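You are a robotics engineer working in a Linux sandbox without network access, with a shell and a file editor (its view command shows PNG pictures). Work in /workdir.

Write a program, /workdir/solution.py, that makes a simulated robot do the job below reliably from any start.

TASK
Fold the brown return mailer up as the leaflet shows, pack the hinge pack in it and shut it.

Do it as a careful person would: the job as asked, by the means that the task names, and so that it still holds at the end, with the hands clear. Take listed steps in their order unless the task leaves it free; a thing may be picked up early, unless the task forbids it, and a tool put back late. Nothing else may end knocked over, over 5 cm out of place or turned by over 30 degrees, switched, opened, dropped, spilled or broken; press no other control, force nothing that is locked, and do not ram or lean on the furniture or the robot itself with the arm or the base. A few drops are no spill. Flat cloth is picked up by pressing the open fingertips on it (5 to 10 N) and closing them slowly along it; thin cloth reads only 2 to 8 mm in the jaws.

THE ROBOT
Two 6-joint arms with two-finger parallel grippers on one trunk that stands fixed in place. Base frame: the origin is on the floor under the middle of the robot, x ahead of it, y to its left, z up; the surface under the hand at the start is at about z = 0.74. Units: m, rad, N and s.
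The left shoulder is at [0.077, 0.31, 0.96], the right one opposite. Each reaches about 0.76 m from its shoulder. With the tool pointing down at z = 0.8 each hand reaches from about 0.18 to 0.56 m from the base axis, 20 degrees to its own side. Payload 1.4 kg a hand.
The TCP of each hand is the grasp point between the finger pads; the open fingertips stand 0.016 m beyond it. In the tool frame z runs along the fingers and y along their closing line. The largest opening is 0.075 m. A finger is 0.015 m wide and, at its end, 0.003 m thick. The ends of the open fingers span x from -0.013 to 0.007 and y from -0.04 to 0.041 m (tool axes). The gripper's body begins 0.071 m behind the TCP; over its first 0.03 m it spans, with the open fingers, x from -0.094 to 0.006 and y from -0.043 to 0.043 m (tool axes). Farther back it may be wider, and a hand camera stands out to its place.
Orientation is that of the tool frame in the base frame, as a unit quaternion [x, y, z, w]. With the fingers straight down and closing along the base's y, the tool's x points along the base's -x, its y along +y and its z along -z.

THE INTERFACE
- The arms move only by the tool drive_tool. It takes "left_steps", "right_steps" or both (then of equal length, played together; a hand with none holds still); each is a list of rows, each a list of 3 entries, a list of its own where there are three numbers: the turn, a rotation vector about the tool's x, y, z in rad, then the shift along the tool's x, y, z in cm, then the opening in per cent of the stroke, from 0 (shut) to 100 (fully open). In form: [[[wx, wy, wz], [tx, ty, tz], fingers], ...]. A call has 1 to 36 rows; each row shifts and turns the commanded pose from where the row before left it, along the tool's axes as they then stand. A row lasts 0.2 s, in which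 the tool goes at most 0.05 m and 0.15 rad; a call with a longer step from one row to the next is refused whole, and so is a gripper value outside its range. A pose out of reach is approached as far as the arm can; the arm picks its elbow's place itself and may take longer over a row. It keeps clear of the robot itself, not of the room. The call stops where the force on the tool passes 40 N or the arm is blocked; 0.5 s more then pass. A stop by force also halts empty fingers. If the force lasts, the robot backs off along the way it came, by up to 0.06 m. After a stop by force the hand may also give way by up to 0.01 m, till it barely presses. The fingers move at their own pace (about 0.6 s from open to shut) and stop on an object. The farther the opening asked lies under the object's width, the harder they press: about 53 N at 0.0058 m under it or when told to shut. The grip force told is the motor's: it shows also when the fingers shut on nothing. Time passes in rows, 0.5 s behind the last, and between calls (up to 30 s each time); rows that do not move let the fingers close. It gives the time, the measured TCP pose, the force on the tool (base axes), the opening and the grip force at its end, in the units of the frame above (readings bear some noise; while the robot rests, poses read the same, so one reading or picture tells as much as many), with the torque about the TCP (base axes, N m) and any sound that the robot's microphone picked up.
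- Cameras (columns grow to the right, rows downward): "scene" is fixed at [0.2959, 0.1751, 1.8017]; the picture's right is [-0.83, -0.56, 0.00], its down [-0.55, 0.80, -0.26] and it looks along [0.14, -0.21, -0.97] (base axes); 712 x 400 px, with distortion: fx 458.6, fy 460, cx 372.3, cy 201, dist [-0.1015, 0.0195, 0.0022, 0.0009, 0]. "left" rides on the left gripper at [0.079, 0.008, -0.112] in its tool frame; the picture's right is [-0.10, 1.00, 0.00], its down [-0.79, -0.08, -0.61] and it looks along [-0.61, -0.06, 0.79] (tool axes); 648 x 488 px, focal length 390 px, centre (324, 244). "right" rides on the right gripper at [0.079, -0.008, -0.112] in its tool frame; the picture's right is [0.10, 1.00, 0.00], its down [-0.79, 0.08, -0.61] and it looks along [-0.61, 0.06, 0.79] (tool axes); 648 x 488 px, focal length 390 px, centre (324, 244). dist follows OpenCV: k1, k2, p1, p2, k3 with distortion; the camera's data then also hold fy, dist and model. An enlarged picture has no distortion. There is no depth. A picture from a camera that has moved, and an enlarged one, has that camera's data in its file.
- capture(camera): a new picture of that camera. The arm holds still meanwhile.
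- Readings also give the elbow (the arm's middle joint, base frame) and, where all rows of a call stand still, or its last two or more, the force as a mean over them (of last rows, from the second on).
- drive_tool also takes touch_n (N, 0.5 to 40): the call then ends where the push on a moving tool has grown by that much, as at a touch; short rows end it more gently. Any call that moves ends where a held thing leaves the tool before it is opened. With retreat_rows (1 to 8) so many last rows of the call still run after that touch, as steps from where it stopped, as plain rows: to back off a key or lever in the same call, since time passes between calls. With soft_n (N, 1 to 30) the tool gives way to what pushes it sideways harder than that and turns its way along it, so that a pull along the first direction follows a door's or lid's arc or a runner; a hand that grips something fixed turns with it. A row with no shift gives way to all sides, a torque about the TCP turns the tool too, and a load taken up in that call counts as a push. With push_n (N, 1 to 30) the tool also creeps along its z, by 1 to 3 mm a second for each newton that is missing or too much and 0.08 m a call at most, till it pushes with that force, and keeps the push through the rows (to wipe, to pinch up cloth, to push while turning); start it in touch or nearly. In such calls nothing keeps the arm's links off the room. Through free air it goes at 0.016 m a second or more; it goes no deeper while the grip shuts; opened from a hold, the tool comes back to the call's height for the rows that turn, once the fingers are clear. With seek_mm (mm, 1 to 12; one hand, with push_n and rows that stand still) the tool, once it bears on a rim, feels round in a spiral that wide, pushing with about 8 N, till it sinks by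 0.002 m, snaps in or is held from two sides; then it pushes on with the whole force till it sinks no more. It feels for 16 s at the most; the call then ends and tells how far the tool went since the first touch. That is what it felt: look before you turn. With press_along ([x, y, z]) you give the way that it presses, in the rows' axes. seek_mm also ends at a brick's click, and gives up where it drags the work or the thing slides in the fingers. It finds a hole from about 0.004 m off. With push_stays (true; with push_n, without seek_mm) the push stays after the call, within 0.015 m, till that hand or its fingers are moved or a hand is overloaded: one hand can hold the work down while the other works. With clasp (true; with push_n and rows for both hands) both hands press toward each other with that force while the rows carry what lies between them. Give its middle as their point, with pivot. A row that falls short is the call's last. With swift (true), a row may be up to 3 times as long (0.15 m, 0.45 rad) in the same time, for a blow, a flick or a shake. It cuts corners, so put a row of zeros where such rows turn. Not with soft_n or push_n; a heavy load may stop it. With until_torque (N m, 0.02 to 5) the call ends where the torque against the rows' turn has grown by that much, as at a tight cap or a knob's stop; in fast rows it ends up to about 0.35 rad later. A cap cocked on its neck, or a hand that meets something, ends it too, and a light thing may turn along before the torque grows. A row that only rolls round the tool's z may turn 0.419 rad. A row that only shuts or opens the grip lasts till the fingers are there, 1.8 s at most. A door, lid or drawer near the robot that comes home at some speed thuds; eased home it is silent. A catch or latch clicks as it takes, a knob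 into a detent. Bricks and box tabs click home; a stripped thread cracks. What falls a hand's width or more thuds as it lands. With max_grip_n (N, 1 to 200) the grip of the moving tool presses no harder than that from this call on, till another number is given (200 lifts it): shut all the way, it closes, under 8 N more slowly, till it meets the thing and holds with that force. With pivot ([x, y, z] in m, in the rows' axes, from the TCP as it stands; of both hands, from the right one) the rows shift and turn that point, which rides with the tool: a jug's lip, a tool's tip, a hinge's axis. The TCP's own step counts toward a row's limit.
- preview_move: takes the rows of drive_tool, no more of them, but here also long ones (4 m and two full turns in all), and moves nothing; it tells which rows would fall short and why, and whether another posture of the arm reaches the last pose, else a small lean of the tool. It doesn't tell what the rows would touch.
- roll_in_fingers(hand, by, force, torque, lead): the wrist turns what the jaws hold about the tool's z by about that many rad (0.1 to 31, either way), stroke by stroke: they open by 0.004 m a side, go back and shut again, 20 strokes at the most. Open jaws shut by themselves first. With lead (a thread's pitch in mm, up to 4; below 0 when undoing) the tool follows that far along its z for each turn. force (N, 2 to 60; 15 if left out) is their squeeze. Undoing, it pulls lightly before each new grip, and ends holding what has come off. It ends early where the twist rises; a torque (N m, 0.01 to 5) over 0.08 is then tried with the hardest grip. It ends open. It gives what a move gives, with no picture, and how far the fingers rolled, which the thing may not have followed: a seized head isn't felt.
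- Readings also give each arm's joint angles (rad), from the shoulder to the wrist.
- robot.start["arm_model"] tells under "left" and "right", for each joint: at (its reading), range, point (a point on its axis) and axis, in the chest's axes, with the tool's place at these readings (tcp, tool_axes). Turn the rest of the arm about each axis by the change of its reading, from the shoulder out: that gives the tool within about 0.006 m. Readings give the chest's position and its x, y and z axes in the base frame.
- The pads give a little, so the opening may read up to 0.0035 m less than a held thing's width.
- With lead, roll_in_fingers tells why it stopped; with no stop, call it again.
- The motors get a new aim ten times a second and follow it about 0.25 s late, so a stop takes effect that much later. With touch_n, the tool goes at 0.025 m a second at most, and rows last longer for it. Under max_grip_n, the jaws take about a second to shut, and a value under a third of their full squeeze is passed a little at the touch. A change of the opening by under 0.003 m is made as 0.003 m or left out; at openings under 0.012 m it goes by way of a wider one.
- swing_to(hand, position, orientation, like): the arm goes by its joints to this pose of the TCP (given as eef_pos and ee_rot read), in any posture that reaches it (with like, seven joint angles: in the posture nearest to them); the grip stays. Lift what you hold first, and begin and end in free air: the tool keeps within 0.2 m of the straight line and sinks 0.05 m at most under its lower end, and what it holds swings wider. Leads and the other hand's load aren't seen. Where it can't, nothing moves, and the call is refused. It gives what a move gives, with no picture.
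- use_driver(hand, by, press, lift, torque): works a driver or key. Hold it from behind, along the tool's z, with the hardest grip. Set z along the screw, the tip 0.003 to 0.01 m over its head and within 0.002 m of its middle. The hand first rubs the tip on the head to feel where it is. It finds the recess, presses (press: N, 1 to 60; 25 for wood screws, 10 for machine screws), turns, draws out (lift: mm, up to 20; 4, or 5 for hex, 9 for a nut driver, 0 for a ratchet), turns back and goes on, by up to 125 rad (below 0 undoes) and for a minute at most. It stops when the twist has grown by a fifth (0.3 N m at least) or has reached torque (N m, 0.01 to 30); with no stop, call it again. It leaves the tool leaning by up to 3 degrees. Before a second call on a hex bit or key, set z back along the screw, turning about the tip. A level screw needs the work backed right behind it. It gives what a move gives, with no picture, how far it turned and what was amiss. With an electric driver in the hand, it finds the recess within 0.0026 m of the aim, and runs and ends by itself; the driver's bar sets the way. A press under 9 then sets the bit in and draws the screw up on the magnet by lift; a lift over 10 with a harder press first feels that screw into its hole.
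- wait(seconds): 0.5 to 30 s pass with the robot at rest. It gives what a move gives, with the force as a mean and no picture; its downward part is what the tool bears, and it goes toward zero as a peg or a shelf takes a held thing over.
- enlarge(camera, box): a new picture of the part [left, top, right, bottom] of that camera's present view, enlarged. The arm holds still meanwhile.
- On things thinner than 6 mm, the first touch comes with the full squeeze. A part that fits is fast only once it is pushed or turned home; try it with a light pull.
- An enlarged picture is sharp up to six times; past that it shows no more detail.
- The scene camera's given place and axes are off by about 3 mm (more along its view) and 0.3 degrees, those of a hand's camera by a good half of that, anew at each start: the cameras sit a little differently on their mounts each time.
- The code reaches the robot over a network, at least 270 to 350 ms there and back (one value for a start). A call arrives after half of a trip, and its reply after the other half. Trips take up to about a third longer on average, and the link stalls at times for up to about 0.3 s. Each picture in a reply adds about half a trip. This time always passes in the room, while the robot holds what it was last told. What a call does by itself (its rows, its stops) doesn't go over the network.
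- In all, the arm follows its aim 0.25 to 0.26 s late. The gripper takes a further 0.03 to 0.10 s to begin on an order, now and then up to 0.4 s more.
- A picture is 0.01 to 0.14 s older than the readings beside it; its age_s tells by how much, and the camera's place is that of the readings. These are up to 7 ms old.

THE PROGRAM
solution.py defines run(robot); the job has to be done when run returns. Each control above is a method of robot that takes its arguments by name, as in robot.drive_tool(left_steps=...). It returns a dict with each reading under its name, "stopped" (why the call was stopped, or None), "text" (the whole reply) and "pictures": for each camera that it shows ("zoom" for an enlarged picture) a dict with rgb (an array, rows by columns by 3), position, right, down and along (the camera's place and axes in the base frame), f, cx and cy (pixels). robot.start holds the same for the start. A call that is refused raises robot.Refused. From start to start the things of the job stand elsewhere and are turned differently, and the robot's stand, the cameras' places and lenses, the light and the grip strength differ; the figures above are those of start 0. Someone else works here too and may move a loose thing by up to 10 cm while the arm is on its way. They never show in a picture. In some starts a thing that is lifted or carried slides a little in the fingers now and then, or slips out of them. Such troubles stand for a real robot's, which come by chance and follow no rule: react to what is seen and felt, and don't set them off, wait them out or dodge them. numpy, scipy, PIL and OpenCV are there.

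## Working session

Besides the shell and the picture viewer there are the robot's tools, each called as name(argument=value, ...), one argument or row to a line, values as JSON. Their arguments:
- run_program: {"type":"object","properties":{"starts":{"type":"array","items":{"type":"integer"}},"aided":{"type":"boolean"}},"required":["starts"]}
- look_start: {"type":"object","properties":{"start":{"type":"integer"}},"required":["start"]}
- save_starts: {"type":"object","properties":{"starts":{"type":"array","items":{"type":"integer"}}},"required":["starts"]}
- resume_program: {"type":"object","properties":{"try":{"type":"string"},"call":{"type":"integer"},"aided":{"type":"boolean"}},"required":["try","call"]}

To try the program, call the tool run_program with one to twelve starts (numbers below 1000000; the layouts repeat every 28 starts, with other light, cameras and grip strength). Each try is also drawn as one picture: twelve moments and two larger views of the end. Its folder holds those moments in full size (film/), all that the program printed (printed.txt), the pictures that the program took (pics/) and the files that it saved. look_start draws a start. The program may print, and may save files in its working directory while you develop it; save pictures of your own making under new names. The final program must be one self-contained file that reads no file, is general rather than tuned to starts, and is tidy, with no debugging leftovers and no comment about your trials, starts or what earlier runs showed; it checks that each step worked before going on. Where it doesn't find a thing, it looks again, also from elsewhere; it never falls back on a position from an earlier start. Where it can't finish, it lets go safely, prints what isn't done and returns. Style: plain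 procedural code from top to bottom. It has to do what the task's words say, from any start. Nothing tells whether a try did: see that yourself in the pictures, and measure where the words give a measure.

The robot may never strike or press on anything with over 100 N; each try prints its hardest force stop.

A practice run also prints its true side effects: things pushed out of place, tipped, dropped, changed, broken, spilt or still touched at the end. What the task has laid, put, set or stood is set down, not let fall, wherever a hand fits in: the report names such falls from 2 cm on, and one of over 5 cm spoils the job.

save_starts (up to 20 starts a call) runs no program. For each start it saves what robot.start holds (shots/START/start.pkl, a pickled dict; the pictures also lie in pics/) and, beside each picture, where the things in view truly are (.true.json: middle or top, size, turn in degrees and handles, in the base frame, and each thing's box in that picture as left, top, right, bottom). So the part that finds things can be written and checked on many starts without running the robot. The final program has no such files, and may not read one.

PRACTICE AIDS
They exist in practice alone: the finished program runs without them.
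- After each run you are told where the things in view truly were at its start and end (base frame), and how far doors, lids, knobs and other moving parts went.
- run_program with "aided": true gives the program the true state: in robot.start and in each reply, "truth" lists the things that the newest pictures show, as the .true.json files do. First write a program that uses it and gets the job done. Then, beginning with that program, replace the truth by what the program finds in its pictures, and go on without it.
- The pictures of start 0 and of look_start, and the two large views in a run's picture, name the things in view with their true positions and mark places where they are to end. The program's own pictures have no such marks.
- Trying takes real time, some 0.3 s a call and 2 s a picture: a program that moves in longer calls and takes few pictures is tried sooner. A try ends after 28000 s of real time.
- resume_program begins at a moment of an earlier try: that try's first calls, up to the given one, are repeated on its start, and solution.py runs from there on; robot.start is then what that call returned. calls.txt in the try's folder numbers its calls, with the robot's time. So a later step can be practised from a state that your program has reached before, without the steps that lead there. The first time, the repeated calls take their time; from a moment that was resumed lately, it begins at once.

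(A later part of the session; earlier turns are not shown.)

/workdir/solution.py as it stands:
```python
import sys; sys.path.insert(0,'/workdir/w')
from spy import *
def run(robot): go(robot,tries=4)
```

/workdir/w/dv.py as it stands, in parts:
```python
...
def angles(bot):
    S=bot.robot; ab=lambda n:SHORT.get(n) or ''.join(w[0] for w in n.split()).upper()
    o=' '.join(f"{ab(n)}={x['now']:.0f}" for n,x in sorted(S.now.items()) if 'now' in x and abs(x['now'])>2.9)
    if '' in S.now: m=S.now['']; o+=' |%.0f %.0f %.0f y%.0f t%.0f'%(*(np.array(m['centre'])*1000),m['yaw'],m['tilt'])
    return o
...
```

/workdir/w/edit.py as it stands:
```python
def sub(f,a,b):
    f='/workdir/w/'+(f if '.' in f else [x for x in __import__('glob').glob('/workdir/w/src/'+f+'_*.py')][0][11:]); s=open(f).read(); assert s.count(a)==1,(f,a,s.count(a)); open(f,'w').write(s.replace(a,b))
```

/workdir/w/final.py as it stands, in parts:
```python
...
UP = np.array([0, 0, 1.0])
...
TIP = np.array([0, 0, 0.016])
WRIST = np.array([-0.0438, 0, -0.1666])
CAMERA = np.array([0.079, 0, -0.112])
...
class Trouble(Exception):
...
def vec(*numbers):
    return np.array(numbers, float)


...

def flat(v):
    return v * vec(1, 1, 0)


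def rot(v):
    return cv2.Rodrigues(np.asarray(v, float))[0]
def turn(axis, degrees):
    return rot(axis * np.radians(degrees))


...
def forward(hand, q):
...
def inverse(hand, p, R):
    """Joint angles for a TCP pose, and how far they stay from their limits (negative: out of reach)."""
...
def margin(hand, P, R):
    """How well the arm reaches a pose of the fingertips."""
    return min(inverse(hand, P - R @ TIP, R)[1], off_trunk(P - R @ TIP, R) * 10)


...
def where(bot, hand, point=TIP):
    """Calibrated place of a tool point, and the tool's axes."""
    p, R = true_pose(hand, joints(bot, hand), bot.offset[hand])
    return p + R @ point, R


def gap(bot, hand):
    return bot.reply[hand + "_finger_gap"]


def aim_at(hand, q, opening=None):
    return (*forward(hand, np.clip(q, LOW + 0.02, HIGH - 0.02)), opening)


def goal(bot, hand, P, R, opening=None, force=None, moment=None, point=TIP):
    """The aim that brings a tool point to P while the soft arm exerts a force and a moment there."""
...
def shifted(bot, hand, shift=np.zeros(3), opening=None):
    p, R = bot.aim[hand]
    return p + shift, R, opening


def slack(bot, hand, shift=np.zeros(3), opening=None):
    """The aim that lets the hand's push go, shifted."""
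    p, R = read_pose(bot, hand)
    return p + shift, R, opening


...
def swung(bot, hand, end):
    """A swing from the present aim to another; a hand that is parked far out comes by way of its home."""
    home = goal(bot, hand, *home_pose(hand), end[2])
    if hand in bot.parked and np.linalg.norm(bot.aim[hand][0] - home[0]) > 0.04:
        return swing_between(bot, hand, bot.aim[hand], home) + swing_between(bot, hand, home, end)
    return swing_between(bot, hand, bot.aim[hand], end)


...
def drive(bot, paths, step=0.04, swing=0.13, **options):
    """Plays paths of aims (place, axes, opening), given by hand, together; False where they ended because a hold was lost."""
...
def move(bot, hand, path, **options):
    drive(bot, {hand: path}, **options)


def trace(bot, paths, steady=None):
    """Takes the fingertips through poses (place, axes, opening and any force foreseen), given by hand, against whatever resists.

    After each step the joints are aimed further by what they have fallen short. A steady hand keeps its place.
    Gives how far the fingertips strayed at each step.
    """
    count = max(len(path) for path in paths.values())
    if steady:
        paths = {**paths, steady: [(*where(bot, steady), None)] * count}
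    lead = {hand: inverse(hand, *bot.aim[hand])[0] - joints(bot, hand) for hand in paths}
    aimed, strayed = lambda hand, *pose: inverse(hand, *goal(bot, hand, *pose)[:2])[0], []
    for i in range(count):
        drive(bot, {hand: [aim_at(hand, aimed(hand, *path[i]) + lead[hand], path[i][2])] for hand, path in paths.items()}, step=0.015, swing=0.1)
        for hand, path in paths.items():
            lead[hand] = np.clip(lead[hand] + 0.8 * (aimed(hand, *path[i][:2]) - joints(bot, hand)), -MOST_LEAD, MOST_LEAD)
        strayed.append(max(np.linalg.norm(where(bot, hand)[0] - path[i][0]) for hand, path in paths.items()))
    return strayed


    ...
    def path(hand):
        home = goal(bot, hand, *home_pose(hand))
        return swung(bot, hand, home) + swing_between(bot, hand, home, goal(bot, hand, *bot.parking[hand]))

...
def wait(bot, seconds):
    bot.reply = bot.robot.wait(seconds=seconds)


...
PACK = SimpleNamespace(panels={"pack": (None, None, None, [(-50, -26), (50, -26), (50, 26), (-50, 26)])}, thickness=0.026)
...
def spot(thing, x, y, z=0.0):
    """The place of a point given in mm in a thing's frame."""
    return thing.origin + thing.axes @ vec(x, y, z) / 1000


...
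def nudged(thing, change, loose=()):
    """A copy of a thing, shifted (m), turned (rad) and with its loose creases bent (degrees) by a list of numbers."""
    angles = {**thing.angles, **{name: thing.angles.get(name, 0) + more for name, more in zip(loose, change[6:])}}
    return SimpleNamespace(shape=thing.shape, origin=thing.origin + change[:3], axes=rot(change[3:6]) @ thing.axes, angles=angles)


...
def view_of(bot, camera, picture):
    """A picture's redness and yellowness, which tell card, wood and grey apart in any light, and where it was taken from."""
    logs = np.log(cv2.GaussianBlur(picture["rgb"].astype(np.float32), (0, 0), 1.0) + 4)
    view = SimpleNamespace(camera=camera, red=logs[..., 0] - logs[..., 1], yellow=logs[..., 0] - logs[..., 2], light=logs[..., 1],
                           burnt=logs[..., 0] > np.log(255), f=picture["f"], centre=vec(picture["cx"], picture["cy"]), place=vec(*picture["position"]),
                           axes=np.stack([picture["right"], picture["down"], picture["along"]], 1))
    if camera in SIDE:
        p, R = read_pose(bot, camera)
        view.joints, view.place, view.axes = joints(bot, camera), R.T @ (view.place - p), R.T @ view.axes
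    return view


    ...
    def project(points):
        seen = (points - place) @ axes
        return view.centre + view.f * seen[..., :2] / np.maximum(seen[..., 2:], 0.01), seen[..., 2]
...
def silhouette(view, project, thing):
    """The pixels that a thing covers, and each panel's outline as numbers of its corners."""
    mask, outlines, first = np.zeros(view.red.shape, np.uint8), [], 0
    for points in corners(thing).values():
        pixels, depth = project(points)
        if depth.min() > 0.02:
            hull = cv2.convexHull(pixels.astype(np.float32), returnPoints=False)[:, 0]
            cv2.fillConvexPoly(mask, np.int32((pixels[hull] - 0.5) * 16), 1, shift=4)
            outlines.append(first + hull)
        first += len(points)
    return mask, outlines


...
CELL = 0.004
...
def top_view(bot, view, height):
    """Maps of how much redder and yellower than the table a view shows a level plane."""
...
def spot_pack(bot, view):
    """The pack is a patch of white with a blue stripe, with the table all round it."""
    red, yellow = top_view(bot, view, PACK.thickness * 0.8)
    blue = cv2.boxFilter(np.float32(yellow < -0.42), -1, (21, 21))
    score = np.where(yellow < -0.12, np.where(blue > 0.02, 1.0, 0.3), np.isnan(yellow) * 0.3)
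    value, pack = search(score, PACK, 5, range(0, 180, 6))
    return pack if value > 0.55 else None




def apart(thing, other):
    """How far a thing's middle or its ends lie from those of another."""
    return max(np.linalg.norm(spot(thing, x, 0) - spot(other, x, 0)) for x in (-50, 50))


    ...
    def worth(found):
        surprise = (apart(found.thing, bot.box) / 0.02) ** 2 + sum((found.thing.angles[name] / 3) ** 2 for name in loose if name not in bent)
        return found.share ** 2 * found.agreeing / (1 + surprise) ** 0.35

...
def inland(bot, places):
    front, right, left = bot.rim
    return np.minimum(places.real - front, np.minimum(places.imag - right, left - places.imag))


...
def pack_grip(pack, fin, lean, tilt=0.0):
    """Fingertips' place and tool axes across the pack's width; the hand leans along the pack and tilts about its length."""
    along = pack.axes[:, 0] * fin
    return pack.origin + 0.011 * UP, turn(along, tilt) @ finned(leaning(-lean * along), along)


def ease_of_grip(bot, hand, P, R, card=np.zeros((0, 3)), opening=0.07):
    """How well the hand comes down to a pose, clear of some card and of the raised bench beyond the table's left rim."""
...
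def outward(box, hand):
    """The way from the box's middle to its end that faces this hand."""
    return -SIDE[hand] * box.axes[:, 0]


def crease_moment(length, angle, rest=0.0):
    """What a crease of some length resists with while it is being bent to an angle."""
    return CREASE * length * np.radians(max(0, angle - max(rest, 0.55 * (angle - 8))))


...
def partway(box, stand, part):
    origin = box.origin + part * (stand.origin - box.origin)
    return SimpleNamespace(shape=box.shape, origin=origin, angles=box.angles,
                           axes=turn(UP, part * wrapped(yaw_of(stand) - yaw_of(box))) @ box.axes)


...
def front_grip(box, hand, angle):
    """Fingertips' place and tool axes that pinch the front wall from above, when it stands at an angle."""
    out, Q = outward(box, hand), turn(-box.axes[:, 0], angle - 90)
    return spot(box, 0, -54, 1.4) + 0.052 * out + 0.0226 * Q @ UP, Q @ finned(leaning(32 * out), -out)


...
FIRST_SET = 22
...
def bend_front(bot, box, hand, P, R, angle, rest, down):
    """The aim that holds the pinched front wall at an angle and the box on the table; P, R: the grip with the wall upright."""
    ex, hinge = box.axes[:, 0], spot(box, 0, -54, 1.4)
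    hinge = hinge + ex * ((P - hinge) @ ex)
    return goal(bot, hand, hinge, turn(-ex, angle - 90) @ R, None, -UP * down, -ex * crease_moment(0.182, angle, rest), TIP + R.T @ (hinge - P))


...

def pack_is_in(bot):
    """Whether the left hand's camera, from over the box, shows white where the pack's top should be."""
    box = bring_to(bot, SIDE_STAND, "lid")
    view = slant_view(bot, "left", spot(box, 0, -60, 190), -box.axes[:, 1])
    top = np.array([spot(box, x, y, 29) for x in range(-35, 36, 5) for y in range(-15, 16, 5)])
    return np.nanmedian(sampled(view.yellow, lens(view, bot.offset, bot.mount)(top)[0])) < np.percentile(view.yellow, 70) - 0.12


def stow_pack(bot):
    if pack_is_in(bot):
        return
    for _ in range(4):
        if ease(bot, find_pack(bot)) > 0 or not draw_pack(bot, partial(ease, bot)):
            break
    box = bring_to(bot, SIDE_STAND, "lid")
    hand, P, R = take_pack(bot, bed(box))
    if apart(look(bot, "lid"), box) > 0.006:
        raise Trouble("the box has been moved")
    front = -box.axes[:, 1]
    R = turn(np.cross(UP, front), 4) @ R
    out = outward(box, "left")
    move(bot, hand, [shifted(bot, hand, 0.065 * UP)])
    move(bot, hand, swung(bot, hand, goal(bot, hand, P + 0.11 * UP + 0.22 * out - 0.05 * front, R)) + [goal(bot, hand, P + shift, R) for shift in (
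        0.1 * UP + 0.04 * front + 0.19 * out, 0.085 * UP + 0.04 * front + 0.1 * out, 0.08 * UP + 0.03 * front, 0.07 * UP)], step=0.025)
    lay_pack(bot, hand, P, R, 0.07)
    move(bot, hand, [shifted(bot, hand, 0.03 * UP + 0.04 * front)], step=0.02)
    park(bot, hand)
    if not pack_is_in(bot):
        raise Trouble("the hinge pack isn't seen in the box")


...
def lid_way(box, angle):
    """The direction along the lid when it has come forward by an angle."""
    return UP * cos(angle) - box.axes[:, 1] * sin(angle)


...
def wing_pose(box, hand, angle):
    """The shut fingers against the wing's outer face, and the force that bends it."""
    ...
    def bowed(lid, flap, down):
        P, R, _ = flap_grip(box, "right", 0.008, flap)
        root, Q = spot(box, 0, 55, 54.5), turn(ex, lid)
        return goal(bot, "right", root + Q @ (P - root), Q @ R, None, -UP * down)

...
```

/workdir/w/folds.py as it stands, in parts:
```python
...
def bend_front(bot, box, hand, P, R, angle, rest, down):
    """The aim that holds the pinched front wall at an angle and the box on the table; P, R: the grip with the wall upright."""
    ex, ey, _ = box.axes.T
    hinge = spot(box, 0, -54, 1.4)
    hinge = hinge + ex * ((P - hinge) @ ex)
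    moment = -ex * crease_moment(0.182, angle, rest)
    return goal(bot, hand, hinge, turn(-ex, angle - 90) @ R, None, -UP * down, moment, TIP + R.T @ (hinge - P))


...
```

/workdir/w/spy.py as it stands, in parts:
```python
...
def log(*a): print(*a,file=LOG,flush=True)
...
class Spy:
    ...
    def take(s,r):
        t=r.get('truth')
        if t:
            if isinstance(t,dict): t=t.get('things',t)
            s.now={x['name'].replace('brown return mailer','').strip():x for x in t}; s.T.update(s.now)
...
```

```bash
cd /workdir/w; awk 'length>132{print FILENAME":"FNR": "$0}' src/*.py
```

```text
src/a_base.py:160:     return min(max(x - 0.172, abs(y) - 0.48) - size for point, size in ((WRIST, 0.04), (CAMERA, 0.025)) for x, y, _ in [p + R @ point])
src/a_base.py:230:         poses = [forward(hand, q0 + (q1 - q0) * t - vec(0, rise, 0, 0, 0, 0) * min(1, 5 * t, 5 - 5 * t)) for t in np.arange(1, count) / count]
src/a_base.py:306:         drive(bot, {hand: [aim_at(hand, aimed(hand, *path[i]) + lead[hand], path[i][2])] for hand, path in paths.items()}, step=0.015, swing=0.1)
src/b_see.py:72:                            burnt=logs[..., 0] > np.log(255), f=picture["f"], centre=vec(picture["cx"], picture["cy"]), place=vec(*picture["position"]),
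src/b_see.py:131:     """For each pixel 1 where it has the shape's colour or the gloom of the box's inside, 0 on the table, and no number on anything else."""
src/b_see.py:143:     return np.where(cv2.dilate(np.uint8(foreign), np.ones((5, 5))), np.nan, np.clip((view.red - red) / 0.056 + 2 * gloom, -0.3, 1.5))
src/b_see.py:171:     return SimpleNamespace(a=a[hit], b=b[hit], t=t[hit, None], normal=normal[hit], pixels=(at + steps[8:-8][best, None] * normal)[hit],
src/b_see.py:216:         thing = max((nudged(thing, vec(x, y, 0, 0, 0, 10 * yaw)) for x, y, yaw in product(np.linspace(-0.1, 0.1, 9), repeat=3)), key=covered)
src/b_see.py:245:     half = int(np.abs([panel[3][i] for panel in shape.panels.values() for i in range(len(panel[3]))]).max() / 1000 / CELL * 1.15) + band
src/b_see.py:252:         _, value, _, (j, i) = cv2.minMaxLoc(cv2.matchTemplate(padded, np.float32(inside / inside.sum() - around / around.sum()), cv2.TM_CCORR))
src/c_find.py:58:         surprise = (apart(found.thing, bot.box) / 0.02) ** 2 + sum((found.thing.angles[name] / 3) ** 2 for name in loose if name not in bent)
src/d_push.py:42:     safe = ((reach < 0.6) & (tracks.real.min(1) > 0.235) & (inland(bot, tracks).min(1) > 0.02) & (middles.min(1) > min(0.075, middles[0, 0] - 0.001))
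src/d_push.py:131:         taking, tilt = max(((ease_of_grip(bot, hand, *pack_grip(pack, fin, lean, tilt), card), tilt) for tilt in (0, -6, 6, -12, 12)),
src/d_push.py:137:                 choices.append((least - 0.005 * abs(tilt) - 0.001 * abs(lean) + 0.02 * take[1][:, 1] @ put[1][:, 1], hand, take, put))
src/d_push.py:168:             move(bot, hand, [shifted(bot, hand, 0.025 * R[:, 2])] + [shifted(bot, hand, 0.025 * R[:, 2], 0)] * 6, step=0.012, max_grip_n=25)
src/d_push.py:221:     gains = sorted(((worth(place) - present - 0.2 * apart(place, pack), place.origin - pack.origin) for place in places), key=lambda gain: -gain[0])
src/e_fold.py:27:     move(bot, hand, [slack(bot, hand), slack(bot, hand, opening=gap(bot, hand) + 0.025), slack(bot, hand), slack(bot, hand)], max_grip_n=200)
src/e_fold.py:65:         room = lambda hand, part: min(margin(hand, *front_grip(partway(box, stand, t), hand, box.angles["front"])) for t in np.linspace(0, part, 4))
src/e_fold.py:189:     move(bot, "left", [goal(bot, "left", hinge, R, force=-8 * UP + 3 * ey, moment=-0.2 * ex, point=TIP + R.T @ (hinge - P))], step=0.01)
src/e_fold.py:216:     return goal(bot, hand, hinge, turn(-ex, angle - 90) @ R, None, -UP * down, -ex * crease_moment(0.182, angle, rest), TIP + R.T @ (hinge - P))
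src/e_fold.py:221:     move(bot, "left", [bend_front(bot, box, "left", P, R, angle, FIRST_SET, 8) for angle in range(45, 116, 10)], step=0.01, swing=0.1)
src/e_fold.py:255: EAR_LEAN = {1: ((0, 45, 90, 155), (32, 33, 30, 20), (0, -20, -36, -45)), -1: ((0, 45, 90, 155), (20, 28, 28, 32), (-31, -31, -22, -6))}
src/e_fold.py:317:     move(bot, hand, [bend_front(bot, box, hand, P, R, angle, rest, down) for angle, down in ((rest, 5), (88, 12))], step=0.01, swing=0.1)
src/e_fold.py:377:     box.angles.update({name: 90 for name in box.shape.panels if name.startswith(hand) and "wing" not in name}, front=90, back=89 if second else 86)
src/f_lid.py:27:     move(bot, hand, swung(bot, hand, goal(bot, hand, P + 0.11 * UP + 0.22 * out - 0.05 * front, R)) + [goal(bot, hand, P + shift, R) for shift in (
src/f_lid.py:28:         0.1 * UP + 0.04 * front + 0.19 * out, 0.085 * UP + 0.04 * front + 0.1 * out, 0.08 * UP + 0.03 * front, 0.07 * UP)], step=0.025)
src/f_lid.py:84:     drive(bot, {holder: [held], hand: [goal(bot, hand, *wing_pose(box, hand, angle)[:2]) for angle in (135, 115, 95, 70)]}, step=0.015)
src/f_lid.py:123:     move(bot, "right", [bowed(*state) for state in ((0, 60, 8), (12, 58, 8), (24, 50, 8), (36, 41, 7), (46, 33, 6))], step=0.01, swing=0.1)
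src/f_lid.py:137:     tip = spot(box, 0, 54.5, 54.5) + 0.1044 * lid_way(box, lid) + 0.036 * lid_way(box, lid + flap) - 0.003 * lid_way(box, lid + flap + 90)
```

```bash
cd /workdir/w; python3 - <<'E'
from edit import sub
sub('a','''def flat(v):
    return v * vec(1, 1, 0)


''','')
sub('a','''    return min(max(x - 0.172, abs(y) - 0.48) - size for point, size in ((WRIST, 0.04), (CAMERA, 0.025)) for x, y, _ in [p + R @ point])
''','''    balls = (p + R @ WRIST, 0.04), (p + R @ CAMERA, 0.025)
    return min(max(x - 0.172, abs(y) - 0.48) - size for (x, y, _), size in balls)
''')
sub('a','''        poses = [forward(hand, q0 + (q1 - q0) * t - vec(0, rise, 0, 0, 0, 0) * min(1, 5 * t, 5 - 5 * t)) for t in np.arange(1, count) / count]
''','''        poses = [forward(hand, q0 + (q1 - q0) * t - vec(0, rise, 0, 0, 0, 0) * min(1, 5 * t, 5 - 5 * t))
                 for t in np.arange(1, count) / count]
''')
sub('a','''        drive(bot, {hand: [aim_at(hand, aimed(hand, *path[i]) + lead[hand], path[i][2])] for hand, path in paths.items()}, step=0.015, swing=0.1)
''','''        aims = {hand: [aim_at(hand, aimed(hand, *path[i]) + lead[hand], path[i][2])] for hand, path in paths.items()}
        drive(bot, aims, step=0.015, swing=0.1)
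''')
sub('a','''    aimed, strayed = lambda hand, *pose: inverse(hand, *goal(bot, hand, *pose)[:2])[0], []
''','''    aimed = lambda hand, *pose: inverse(hand, *goal(bot, hand, *pose)[:2])[0]
    strayed = []
''')
sub('b','''    view = SimpleNamespace(camera=camera, red=logs[..., 0] - logs[..., 1], yellow=logs[..., 0] - logs[..., 2], light=logs[..., 1],
                           burnt=logs[..., 0] > np.log(255), f=picture["f"], centre=vec(picture["cx"], picture["cy"]), place=vec(*picture["position"]),
''','''    view = SimpleNamespace(camera=camera, red=logs[..., 0] - logs[..., 1], yellow=logs[..., 0] - logs[..., 2],
                           light=logs[..., 1], burnt=logs[..., 0] > np.log(255),
                           f=picture["f"], centre=vec(picture["cx"], picture["cy"]), place=vec(*picture["position"]),
''')
sub('b','''"""For each pixel 1 where it has the shape's colour or the gloom of the box's inside, 0 on the table, and no number on anything else."""''',
 '''"""For each pixel 1 where it has the shape's colour or the gloom of the box's inside, 0 on the table, else no number."""''')
sub('b','''    return np.where(cv2.dilate(np.uint8(foreign), np.ones((5, 5))), np.nan, np.clip((view.red - red) / 0.056 + 2 * gloom, -0.3, 1.5))
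''','''    like = np.clip((view.red - red) / 0.056 + 2 * gloom, -0.3, 1.5)
    return np.where(cv2.dilate(np.uint8(foreign), np.ones((5, 5))), np.nan, like)
''')
sub('b','''    pixels, depth = project(points)
    samples =''','''    pixels = project(points)[0]
    samples =''')
sub('b','''    return SimpleNamespace(a=a[hit], b=b[hit], t=t[hit, None], normal=normal[hit], pixels=(at + steps[8:-8][best, None] * normal)[hit],
''','''    return SimpleNamespace(a=a[hit], b=b[hit], t=t[hit, None], normal=normal[hit],
                           pixels=(at + steps[8:-8][best, None] * normal)[hit],
''')
sub('b','''        thing = max((nudged(thing, vec(x, y, 0, 0, 0, 10 * yaw)) for x, y, yaw in product(np.linspace(-0.1, 0.1, 9), repeat=3)), key=covered)
''','''        grid = product(np.linspace(-0.1, 0.1, 9), repeat=3)
        thing = max((nudged(thing, vec(x, y, 0, 0, 0, 10 * yaw)) for x, y, yaw in grid), key=covered)
''')
sub('b','''    half = int(np.abs([panel[3][i] for panel in shape.panels.values() for i in range(len(panel[3]))]).max() / 1000 / CELL * 1.15) + band
''','''    half = int(max(np.abs(outline).max() for *_, outline in shape.panels.values()) / 1000 / CELL * 1.15) + band
''')
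sub('b','''        _, value, _, (j, i) = cv2.minMaxLoc(cv2.matchTemplate(padded, np.float32(inside / inside.sum() - around / around.sum()), cv2.TM_CCORR))
''','''        template = np.float32(inside / inside.sum() - around / around.sum())
        _, value, _, (j, i) = cv2.minMaxLoc(cv2.matchTemplate(padded, template, cv2.TM_CCORR))
''')
sub('b','''    red, yellow = top_view(bot, view, PACK.thickness * 0.8)''','''    yellow = top_view(bot, view, PACK.thickness * 0.8)[1]''')
sub('c','''        surprise = (apart(found.thing, bot.box) / 0.02) ** 2 + sum((found.thing.angles[name] / 3) ** 2 for name in loose if name not in bent)
''','''        surprise = (apart(found.thing, bot.box) / 0.02) ** 2
        surprise += sum((found.thing.angles[name] / 3) ** 2 for name in loose if name not in bent)
''')
sub('d','''    safe = ((reach < 0.6) & (tracks.real.min(1) > 0.235) & (inland(bot, tracks).min(1) > 0.02) & (middles.min(1) > min(0.075, middles[0, 0] - 0.001))
''','''    safe = ((reach < 0.6) & (tracks.real.min(1) > 0.235) & (inland(bot, tracks).min(1) > 0.02)
            & (middles.min(1) > min(0.075, middles[0, 0] - 0.001))
''')
sub('d','''        taking, tilt = max(((ease_of_grip(bot, hand, *pack_grip(pack, fin, lean, tilt), card), tilt) for tilt in (0, -6, 6, -12, 12)),
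                           key=lambda choice: min(choice[0], 0) * 10 + choice[0] - 0.005 * abs(choice[1]))
''','''        tilts = [(ease_of_grip(bot, hand, *pack_grip(pack, fin, lean, tilt), card), tilt) for tilt in (0, -6, 6, -12, 12)]
        taking, tilt = max(tilts, key=lambda choice: min(choice[0], 0) * 10 + choice[0] - 0.005 * abs(choice[1]))
''')
sub('d','''                choices.append((least - 0.005 * abs(tilt) - 0.001 * abs(lean) + 0.02 * take[1][:, 1] @ put[1][:, 1], hand, take, put))
''','''                merit = least - 0.005 * abs(tilt) - 0.001 * abs(lean) + 0.02 * take[1][:, 1] @ put[1][:, 1]
                choices.append((merit, hand, take, put))
''')
sub('d','''            move(bot, hand, [shifted(bot, hand, 0.025 * R[:, 2])] + [shifted(bot, hand, 0.025 * R[:, 2], 0)] * 6, step=0.012, max_grip_n=25)
''','''            down = 0.025 * R[:, 2]
            move(bot, hand, [shifted(bot, hand, down)] + [shifted(bot, hand, down, 0)] * 6, step=0.012, max_grip_n=25)
''')
sub('d','''    gains = sorted(((worth(place) - present - 0.2 * apart(place, pack), place.origin - pack.origin) for place in places), key=lambda gain: -gain[0])
''','''    gains = [(worth(place) - present - 0.2 * apart(place, pack), place.origin - pack.origin) for place in places]
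    gains.sort(key=lambda gain: -gain[0])
''')
sub('e','''    move(bot, hand, [slack(bot, hand), slack(bot, hand, opening=gap(bot, hand) + 0.025), slack(bot, hand), slack(bot, hand)], max_grip_n=200)
''','''    move(bot, hand, [slack(bot, hand)] + [slack(bot, hand, opening=gap(bot, hand) + 0.025)] * 3, max_grip_n=200)
''')
sub('e','''        room = lambda hand, part: min(margin(hand, *front_grip(partway(box, stand, t), hand, box.angles["front"])) for t in np.linspace(0, part, 4))
''','''        room = lambda hand, part: min(margin(hand, *front_grip(partway(box, stand, t), hand, box.angles["front"]))
                                      for t in np.linspace(0, part, 4))
''')
sub('e','''    move(bot, "left", [goal(bot, "left", hinge, R, force=-8 * UP + 3 * ey, moment=-0.2 * ex, point=TIP + R.T @ (hinge - P))], step=0.01)
''','''    pressed = goal(bot, "left", hinge, R, force=-8 * UP + 3 * ey, moment=-0.2 * ex, point=TIP + R.T @ (hinge - P))
    move(bot, "left", [pressed], step=0.01)
''')
sub('e','''    return goal(bot, hand, hinge, turn(-ex, angle - 90) @ R, None, -UP * down, -ex * crease_moment(0.182, angle, rest), TIP + R.T @ (hinge - P))
''','''    moment = -ex * crease_moment(0.182, angle, rest)
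    return goal(bot, hand, hinge, turn(-ex, angle - 90) @ R, None, -UP * down, moment, TIP + R.T @ (hinge - P))
''')
sub('e','''    move(bot, "left", [bend_front(bot, box, "left", P, R, angle, FIRST_SET, 8) for angle in range(45, 116, 10)], step=0.01, swing=0.1)
    wait(bot, 10)
    move(bot, "left", [bend_front(bot, box, "left", P, R, angle, 90, 0) for angle in (100, 85, 70, 64)], step=0.01, swing=0.1)
''','''    bent = partial(bend_front, bot, box, "left", P, R)
    move(bot, "left", [bent(angle, FIRST_SET, 8) for angle in range(45, 116, 10)], step=0.01, swing=0.1)
    wait(bot, 10)
    move(bot, "left", [bent(angle, 90, 0) for angle in (100, 85, 70, 64)], step=0.01, swing=0.1)
''')
sub('e','''EAR_LEAN = {1: ((0, 45, 90, 155), (32, 33, 30, 20), (0, -20, -36, -45)), -1: ((0, 45, 90, 155), (20, 28, 28, 32), (-31, -31, -22, -6))}
''','''# For the back and the front ear: its angles, and the hand's lean outward and backward at each.
EAR_LEAN = {1: ((0, 45, 90, 155), (32, 33, 30, 20), (0, -20, -36, -45)),
            -1: ((0, 45, 90, 155), (20, 28, 28, 32), (-31, -31, -22, -6))}
''')
sub('e','''    move(bot, hand, [bend_front(bot, box, hand, P, R, angle, rest, down) for angle, down in ((rest, 5), (88, 12))], step=0.01, swing=0.1)
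    p, eased, _ = bend_front(bot, box, hand, P, R, 64, 90, 0)
    return [bend_front(bot, box, hand, P, R, 70, 90, 3), (p + 0.04 * UP, eased, None)]
''','''    bent = partial(bend_front, bot, box, hand, P, R)
    move(bot, hand, [bent(rest, rest, 5), bent(88, rest, 12)], step=0.01, swing=0.1)
    p, eased, _ = bent(64, 90, 0)
    return [bent(70, 90, 3), (p + 0.04 * UP, eased, None)]
''')
sub('e','''    box.angles.update({name: 90 for name in box.shape.panels if name.startswith(hand) and "wing" not in name}, front=90, back=89 if second else 86)
''','''    box.angles.update({name: 90 for name in box.shape.panels if name.startswith(hand) and "wing" not in name})
    box.angles.update(front=90, back=89 if second else 86)
''')
sub('f','''    front = -box.axes[:, 1]
    R = turn(np.cross(UP, front), 4) @ R
    out = outward(box, "left")
    move(bot, hand, [shifted(bot, hand, 0.065 * UP)])
    move(bot, hand, swung(bot, hand, goal(bot, hand, P + 0.11 * UP + 0.22 * out - 0.05 * front, R)) + [goal(bot, hand, P + shift, R) for shift in (
        0.1 * UP + 0.04 * front + 0.19 * out, 0.085 * UP + 0.04 * front + 0.1 * out, 0.08 * UP + 0.03 * front, 0.07 * UP)], step=0.025)
''','''    front, out = -box.axes[:, 1], outward(box, "left")
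    R = turn(np.cross(UP, front), 4) @ R
    way_in = [goal(bot, hand, P + aside * out + ahead * front + height * UP, R) for aside, ahead, height in WAY_IN]
    move(bot, hand, [shifted(bot, hand, 0.065 * UP)])
    move(bot, hand, swung(bot, hand, way_in[0]) + way_in[1:], step=0.025)
''')
sub('f','''def pack_is_in(bot):''','''# The pack's way round the upright lid to its bed: how far it is to the side, ahead and above.
WAY_IN = ((0.22, -0.05, 0.11), (0.19, 0.04, 0.1), (0.1, 0.04, 0.085), (0, 0.03, 0.08), (0, 0, 0.07))


def pack_is_in(bot):''')
sub('f','''    drive(bot, {holder: [held], hand: [goal(bot, hand, *wing_pose(box, hand, angle)[:2]) for angle in (135, 115, 95, 70)]}, step=0.015)
''','''    easing = [goal(bot, hand, *wing_pose(box, hand, angle)[:2]) for angle in (135, 115, 95, 70)]
    drive(bot, {holder: [held], hand: easing}, step=0.015)
''')
sub('f','''    move(bot, "right", [bowed(*state) for state in ((0, 60, 8), (12, 58, 8), (24, 50, 8), (36, 41, 7), (46, 33, 6))], step=0.01, swing=0.1)
''','''    move(bot, "right", [bowed(*state) for state in ((0, 60, 8), (12, 58, 8), (24, 50, 8), (36, 41, 7), (46, 33, 6))],
         step=0.01, swing=0.1)
''')
sub('f','''    tip = spot(box, 0, 54.5, 54.5) + 0.1044 * lid_way(box, lid) + 0.036 * lid_way(box, lid + flap) - 0.003 * lid_way(box, lid + flap + 90)
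''','''    crease = spot(box, 0, 54.5, 54.5) + 0.1044 * lid_way(box, lid)
    tip = crease + 0.036 * lid_way(box, lid + flap) - 0.003 * lid_way(box, lid + flap + 90)
''')
import re
for f in 'abcdefg':
    import glob; p=glob.glob(f'src/{f}_*.py')[0]; s=open(p).read().strip('\n')+'\n'
    open(p,'w').write(s if f=='a' else '\n\n'+s)
E
./mk; awk 'length>132{print FNR": "$0}' final.py; python3 -c "import final" && cp final.py ../solution.py; grep -n -B3 -A2 "^def apart" final.py
```

```text
654-    return pack if value > 0.55 else None
655-
656-
657:def apart(thing, other):
658-    """How far a thing's middle or its ends lie from those of another."""
659-    return max(np.linalg.norm(spot(thing, x, 0) - spot(other, x, 0)) for x in (-50, 50))
```

run_program(
  starts=[1004,1005,1006,1007,1008,1009,1010,1011,1012,1013],
  aided=false,
)

```text
start 1004: the program ran to its end; ended at 1089 s after 552 calls; force stops 0; side effects: none; picture: runs/095_start1004/film.png
truly, at the start (base frame, m): brown return mailer middle [0.449, -0.07, 0.741], turned 175.0 degrees; hinge pack middle [0.574, 0.25, 0.753], turned -89.0 degrees; brown return mailer inside top [0.448, -0.074, 0.743], turned 175.0 degrees; brown return mailer right back ear middle [0.328, -0.138, 0.741], turned to 0.0 degrees (shut 90.0, open 0.0); brown return mailer right wall top middle [0.3, -0.056, 0.741], turned to 0.0 degrees (shut 90.0, open 0.0); brown return mailer right outer wall middle [0.329, -0.059, 0.741], turned to -0.0 degrees (shut 90.0, open 0.0); brown return mailer right inner wall middle [0.27, -0.053, 0.741], turned to 0.0 degrees (shut 90.0, open 0.0); brown return mailer right lid wing middle [0.333, -0.221, 0.741], turned to 0.0 degrees (shut 90.0, open 0.0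); brown return mailer back wall middle [0.441, -0.151, 0.741], turned to -0.0 degrees (shut 90.0, open 0.0); brown return mailer right front ear middle [0.343, 0.019, 0.741], turned to -0.0 degrees (shut 90.0, open 0.0); brown return mailer lid middle [0.434, -0.229, 0.741], turned to -0.0 degrees (shut 90.0, open 0.0); brown return mailer front wall middle [0.456, 0.01, 0.741], turned to 0.0 degrees (shut 90.0, open 0.0); brown return mailer tuck flap middle [0.427, -0.304, 0.741], turned to -0.0 degrees (shut 90.0, open 0.0); brown return mailer left back ear middle [0.554, -0.16, 0.741], turned to 0.0 degrees (shut 90.0, open 0.0); brown return mailer left lid wing middle [0.534, -0.24, 0.741], turned to 0.0 degrees (shut 90.0, open 0.0); brown return mailer left outer wall middle [0.568, -0.082, 0.741], turned to -0.0 degrees (shut 90.0, open 0.0)
truly, at the end (base frame, m): brown return mailer middle [0.417, 0.002, 0.741], turned -150.0 degrees; hinge pack middle [0.43, -0.02, 0.756], turned -150.0 degrees; brown return mailer inside top [0.419, -0.001, 0.743], turned -150.0 degrees; brown return mailer right wall top middle [0.338, -0.042, 0.795], turned to 80.6 degrees (shut 90.0, open 0.0); brown return mailer right outer wall middle [0.336, -0.044, 0.768], turned to 89.5 degrees (shut 90.0, open 0.0); brown return mailer right inner wall middle [0.342, -0.041, 0.77], turned to 98.5 degrees (shut 90.0, open 0.0); brown return mailer right lid wing middle [0.345, -0.039, 0.773], turned to 88.8 degrees (shut 90.0, open 0.0); brown return mailer front wall middle [0.39, 0.049, 0.768], turned to 89.1 degrees (shut 90.0, open 0.0); brown return mailer tuck flap middle [0.391, 0.047, 0.767], turned to 88.3 degrees (shut 90.0, open 0.0); seat cover middle [0.612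, -0.619, 0.798], its own corners [[0.482, -0.736, 0.799], [0.73, -0.741, 0.799], [0.737, -0.509, 0.799], [0.489, -0.504, 0.799]], 100% lying open; stool seat board middle [0.61, -0.62, 0.789], turned 0.0 degrees; brown return mailer back wall middle [0.443, -0.044, 0.768], turned to 91.3 degrees (shut 90.0, open 0.0); brown return mailer left wall top middle [0.495, 0.047, 0.795], turned to 77.1 degrees (shut 90.0, open 0.0); brown return mailer left lid wing middle [0.488, 0.043, 0.773], turned to 88.8 degrees (shut 90.0, open 0.0); brown return mailer left inner wall middle [0.492, 0.045, 0.77], turned to 101.9 degrees (shut 90.0, open 0.0); brown return mailer lid middle [0.417, 0.002, 0.792], turned to 91.2 degrees (shut 90.0, open 0.0)
truly, parts that move: brown return mailer right back ear turns from 90 (shut) to 0 (open) degrees: 0 at the start, -14.4 to 154.6 on the way, 89.5 at the end; brown return mailer right wall top turns from 90 (shut) to 0 (open) degrees: 0 at the start, 0 to 99.4 on the way, 80.6 at the end; brown return mailer right outer wall turns from 90 (shut) to 0 (open) degrees: -0 at the start, -0 to 90.5 on the way, 89.5 at the end; brown return mailer right inner wall turns from 90 (shut) to 0 (open) degrees: 0 at the start, 0 to 108.8 on the way, 98.5 at the end; brown return mailer right lid wing turns from 90 (shut) to 0 (open) degrees: 0 at the start, -0.7 to 140.7 on the way, 88.8 at the end; brown return mailer back wall turns from 90 (shut) to 0 (open) degrees: -0 at the start, -0 to 143 on the way, 91.3 at the end; brown return mailer right front ear turns from 90 (shut) to 0 (open) degrees: -0 at the start, -0 to 169.6 on the way, 89.5 at the end; brown return mailer lid turns from 90 (shut) to 0 (open) degrees: -0 at the start, -1.6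 to 91.2 on the way, 91.2 at the end
The mailer is folded, packed and shut.

start 1005: the program ran to its end; ended at 869 s after 413 calls; force stops 0; side effects: none; picture: runs/095_start1005/film.png
truly, at the start (base frame, m): brown return mailer middle [0.463, -0.245, 0.741], turned -78.0 degrees; hinge pack middle [0.691, 0.018, 0.753], turned -89.0 degrees; brown return mailer inside top [0.467, -0.244, 0.743], turned -78.0 degrees; brown return mailer front wall middle [0.384, -0.261, 0.741], turned to 0.0 degrees (shut 90.0, open 0.0); brown return mailer left front ear middle [0.362, -0.15, 0.741], turned to -0.0 degrees (shut 90.0, open 0.0); brown return mailer right front ear middle [0.409, -0.372, 0.741], turned to -0.0 degrees (shut 90.0, open 0.0); brown return mailer left outer wall middle [0.439, -0.127, 0.741], turned to -0.0 degrees (shut 90.0, open 0.0); brown return mailer left wall top middle [0.432, -0.098, 0.741], turned to 0.0 degrees (shut 90.0, open 0.0); brown return mailer right outer wall middle [0.487, -0.362, 0.741], turned to -0.0 degrees (shut 90.0, open 0.0); brown return mailer left inner wall middle [0.426, -0.069, 0.741], turned to 0.0 degrees (shut 90.0, open 0.0); brown return mailer right wall top middle [0.494, -0.392, 0.741], turned to 0.0 degrees (shut 90.0, open 0.0); brown return mailer back wall middle [0.542, -0.228, 0.741], turned to -0.0 degrees (shut 90.0, open 0.0); brown return mailer right inner wall middle [0.499, -0.42, 0.741], turned to 0.0 degrees (shut 90.0, open 0.0); brown return mailer left back ear middle [0.517, -0.118, 0.741], turned to 0.0 degrees (shut 90.0, open 0.0); brown return mailer right back ear middle [0.564, -0.34, 0.741], turned to 0.0 degrees (shut 90.0, open 0.0);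 brown return mailer lid middle [0.619, -0.212, 0.741], turned to -0.0 degrees (shut 90.0, open 0.0)
truly, at the end (base frame, m): brown return mailer middle [0.413, 0.008, 0.741], turned -88.0 degrees; hinge pack middle [0.687, 0.112, 0.753], turned -89.0 degrees; brown return mailer inside top [0.417, 0.008, 0.743], turned -88.0 degrees; brown return mailer left lid wing middle [0.465, 0.111, 0.848], turned to 1.2 degrees (shut 90.0, open 0.0); brown return mailer left wall top middle [0.41, 0.098, 0.795], turned to 80.8 degrees (shut 90.0, open 0.0); brown return mailer left outer wall middle [0.41, 0.101, 0.768], turned to 89.5 degrees (shut 90.0, open 0.0); brown return mailer right lid wing middle [0.471, -0.092, 0.848], turned to 0.0 degrees (shut 90.0, open 0.0); brown return mailer right wall top middle [0.415, -0.082, 0.795], turned to 79.4 degrees (shut 90.0, open 0.0); brown return mailer left inner wall middle [0.41, 0.094, 0.77], turned to 98.3 degrees (shut 90.0, open 0.0); brown return mailer right outer wall middle [0.415, -0.086, 0.768], turned to 89.6 degrees (shut 90.0, open 0.0); brown return mailer right inner wall middle [0.415, -0.079, 0.77], turned to 99.7 degrees (shut 90.0, open 0.0); brown return mailer tuck flap middle [0.469, 0.01, 0.922], turned to -0.0 degrees (shut 90.0, open 0.0); brown return mailer front wall middle [0.358, 0.006, 0.768], turned to 89.1 degrees (shut 90.0, open 0.0); brown return mailer lid middle [0.468, 0.01, 0.847], turned to 0.4 degrees (shut 90.0, open 0.0)
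truly, parts that move: brown return mailer front wall turns from 90 (shut) to 0 (open) degrees: 0 at the start, 0 to 114.6 on the way, 89.1 at the end; brown return mailer left front ear turns from 90 (shut) to 0 (open) degrees: -0 at the start, -0.1 to 162.5 on the way, 89.5 at the end; brown return mailer right front ear turns from 90 (shut) to 0 (open) degrees: -0 at the start, -0 to 169.8 on the way, 89.5 at the end; brown return mailer left outer wall turns from 90 (shut) to 0 (open) degrees: -0 at the start, -0 to 90.6 on the way, 89.5 at the end; brown return mailer left wall top turns from 90 (shut) to 0 (open) degrees: 0 at the start, 0 to 92.6 on the way, 80.8 at the end; brown return mailer right outer wall turns from 90 (shut) to 0 (open) degrees: -0 at the start, -0.6 to 90.5 on the way, 89.6 at the end; brown return mailer left inner wall turns from 90 (shut) to 0 (open) degrees: 0 at the start, 0 to 107.3 on the way, 98.3 at the end; brown return mailer right wall top turns from 90 (shut) to 0 (open) degrees: 0 at the start, -0.1 to 99.2 on the way, 79.4 at the end
Trying to pack the hinge pack: the left hand can't reach [0.7  0.14 0.83].
Trying to pack the hinge pack: the left hand can't reach [0.7  0.14 0.83].
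Trying to pack the hinge pack: the left hand can't reach [0.7  0.14 0.83].
Trying to pack the hinge pack: the left hand can't reach [0.7  0.14 0.83].
Not done: pack the hinge pack; fold the right wing; fold the left wing; fold the flap; shut the lid

start 1006: the program ran to its end; ended at 1221 s after 586 calls; force stops 0; side effects: none; picture: runs/095_start1006/film.png
truly, at the start (base frame, m): brown return mailer middle [0.449, -0.122, 0.742], turned -86.0 degrees; hinge pack middle [0.575, 0.064, 0.753], turned -89.0 degrees; brown return mailer inside top [0.453, -0.122, 0.743], turned -86.0 degrees; brown return mailer right front ear middle [0.378, -0.241, 0.742], turned to -0.0 degrees (shut 90.0, open 0.0); brown return mailer front wall middle [0.369, -0.128, 0.742], turned to 0.0 degrees (shut 90.0, open 0.0); brown return mailer right outer wall middle [0.457, -0.242, 0.742], turned to -0.0 degrees (shut 90.0, open 0.0); brown return mailer right wall top middle [0.459, -0.272, 0.742], turned to 0.0 degrees (shut 90.0, open 0.0); brown return mailer right inner wall middle [0.461, -0.301, 0.742], turned to 0.0 degrees (shut 90.0, open 0.0); brown return mailer right back ear middle [0.536, -0.23, 0.742], turned to -0.0 degrees (shut 90.0, open 0.0); brown return mailer left front ear middle [0.363, -0.014, 0.742], turned to -0.0 degrees (shut 90.0, open 0.0); brown return mailer back wall middle [0.53, -0.117, 0.742], turned to -0.0 degrees (shut 90.0, open 0.0); brown return mailer left outer wall middle [0.441, -0.002, 0.742], turned to -0.0 degrees (shut 90.0, open 0.0); brown return mailer left wall top middle [0.439, 0.027, 0.742], turned to 0.0 degrees (shut 90.0, open 0.0); brown return mailer right lid wing middle [0.616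, -0.212, 0.742], turned to 0.0 degrees (shut 90.0, open 0.0); brown return mailer left back ear middle [0.521, -0.004, 0.742], turned to 0.0 degrees (shut 90.0, open 0.0); brown return mailer left inner wall middle [0.437, 0.057, 0.742], turned to 0.0 degrees (shut 90.0, open 0.0)
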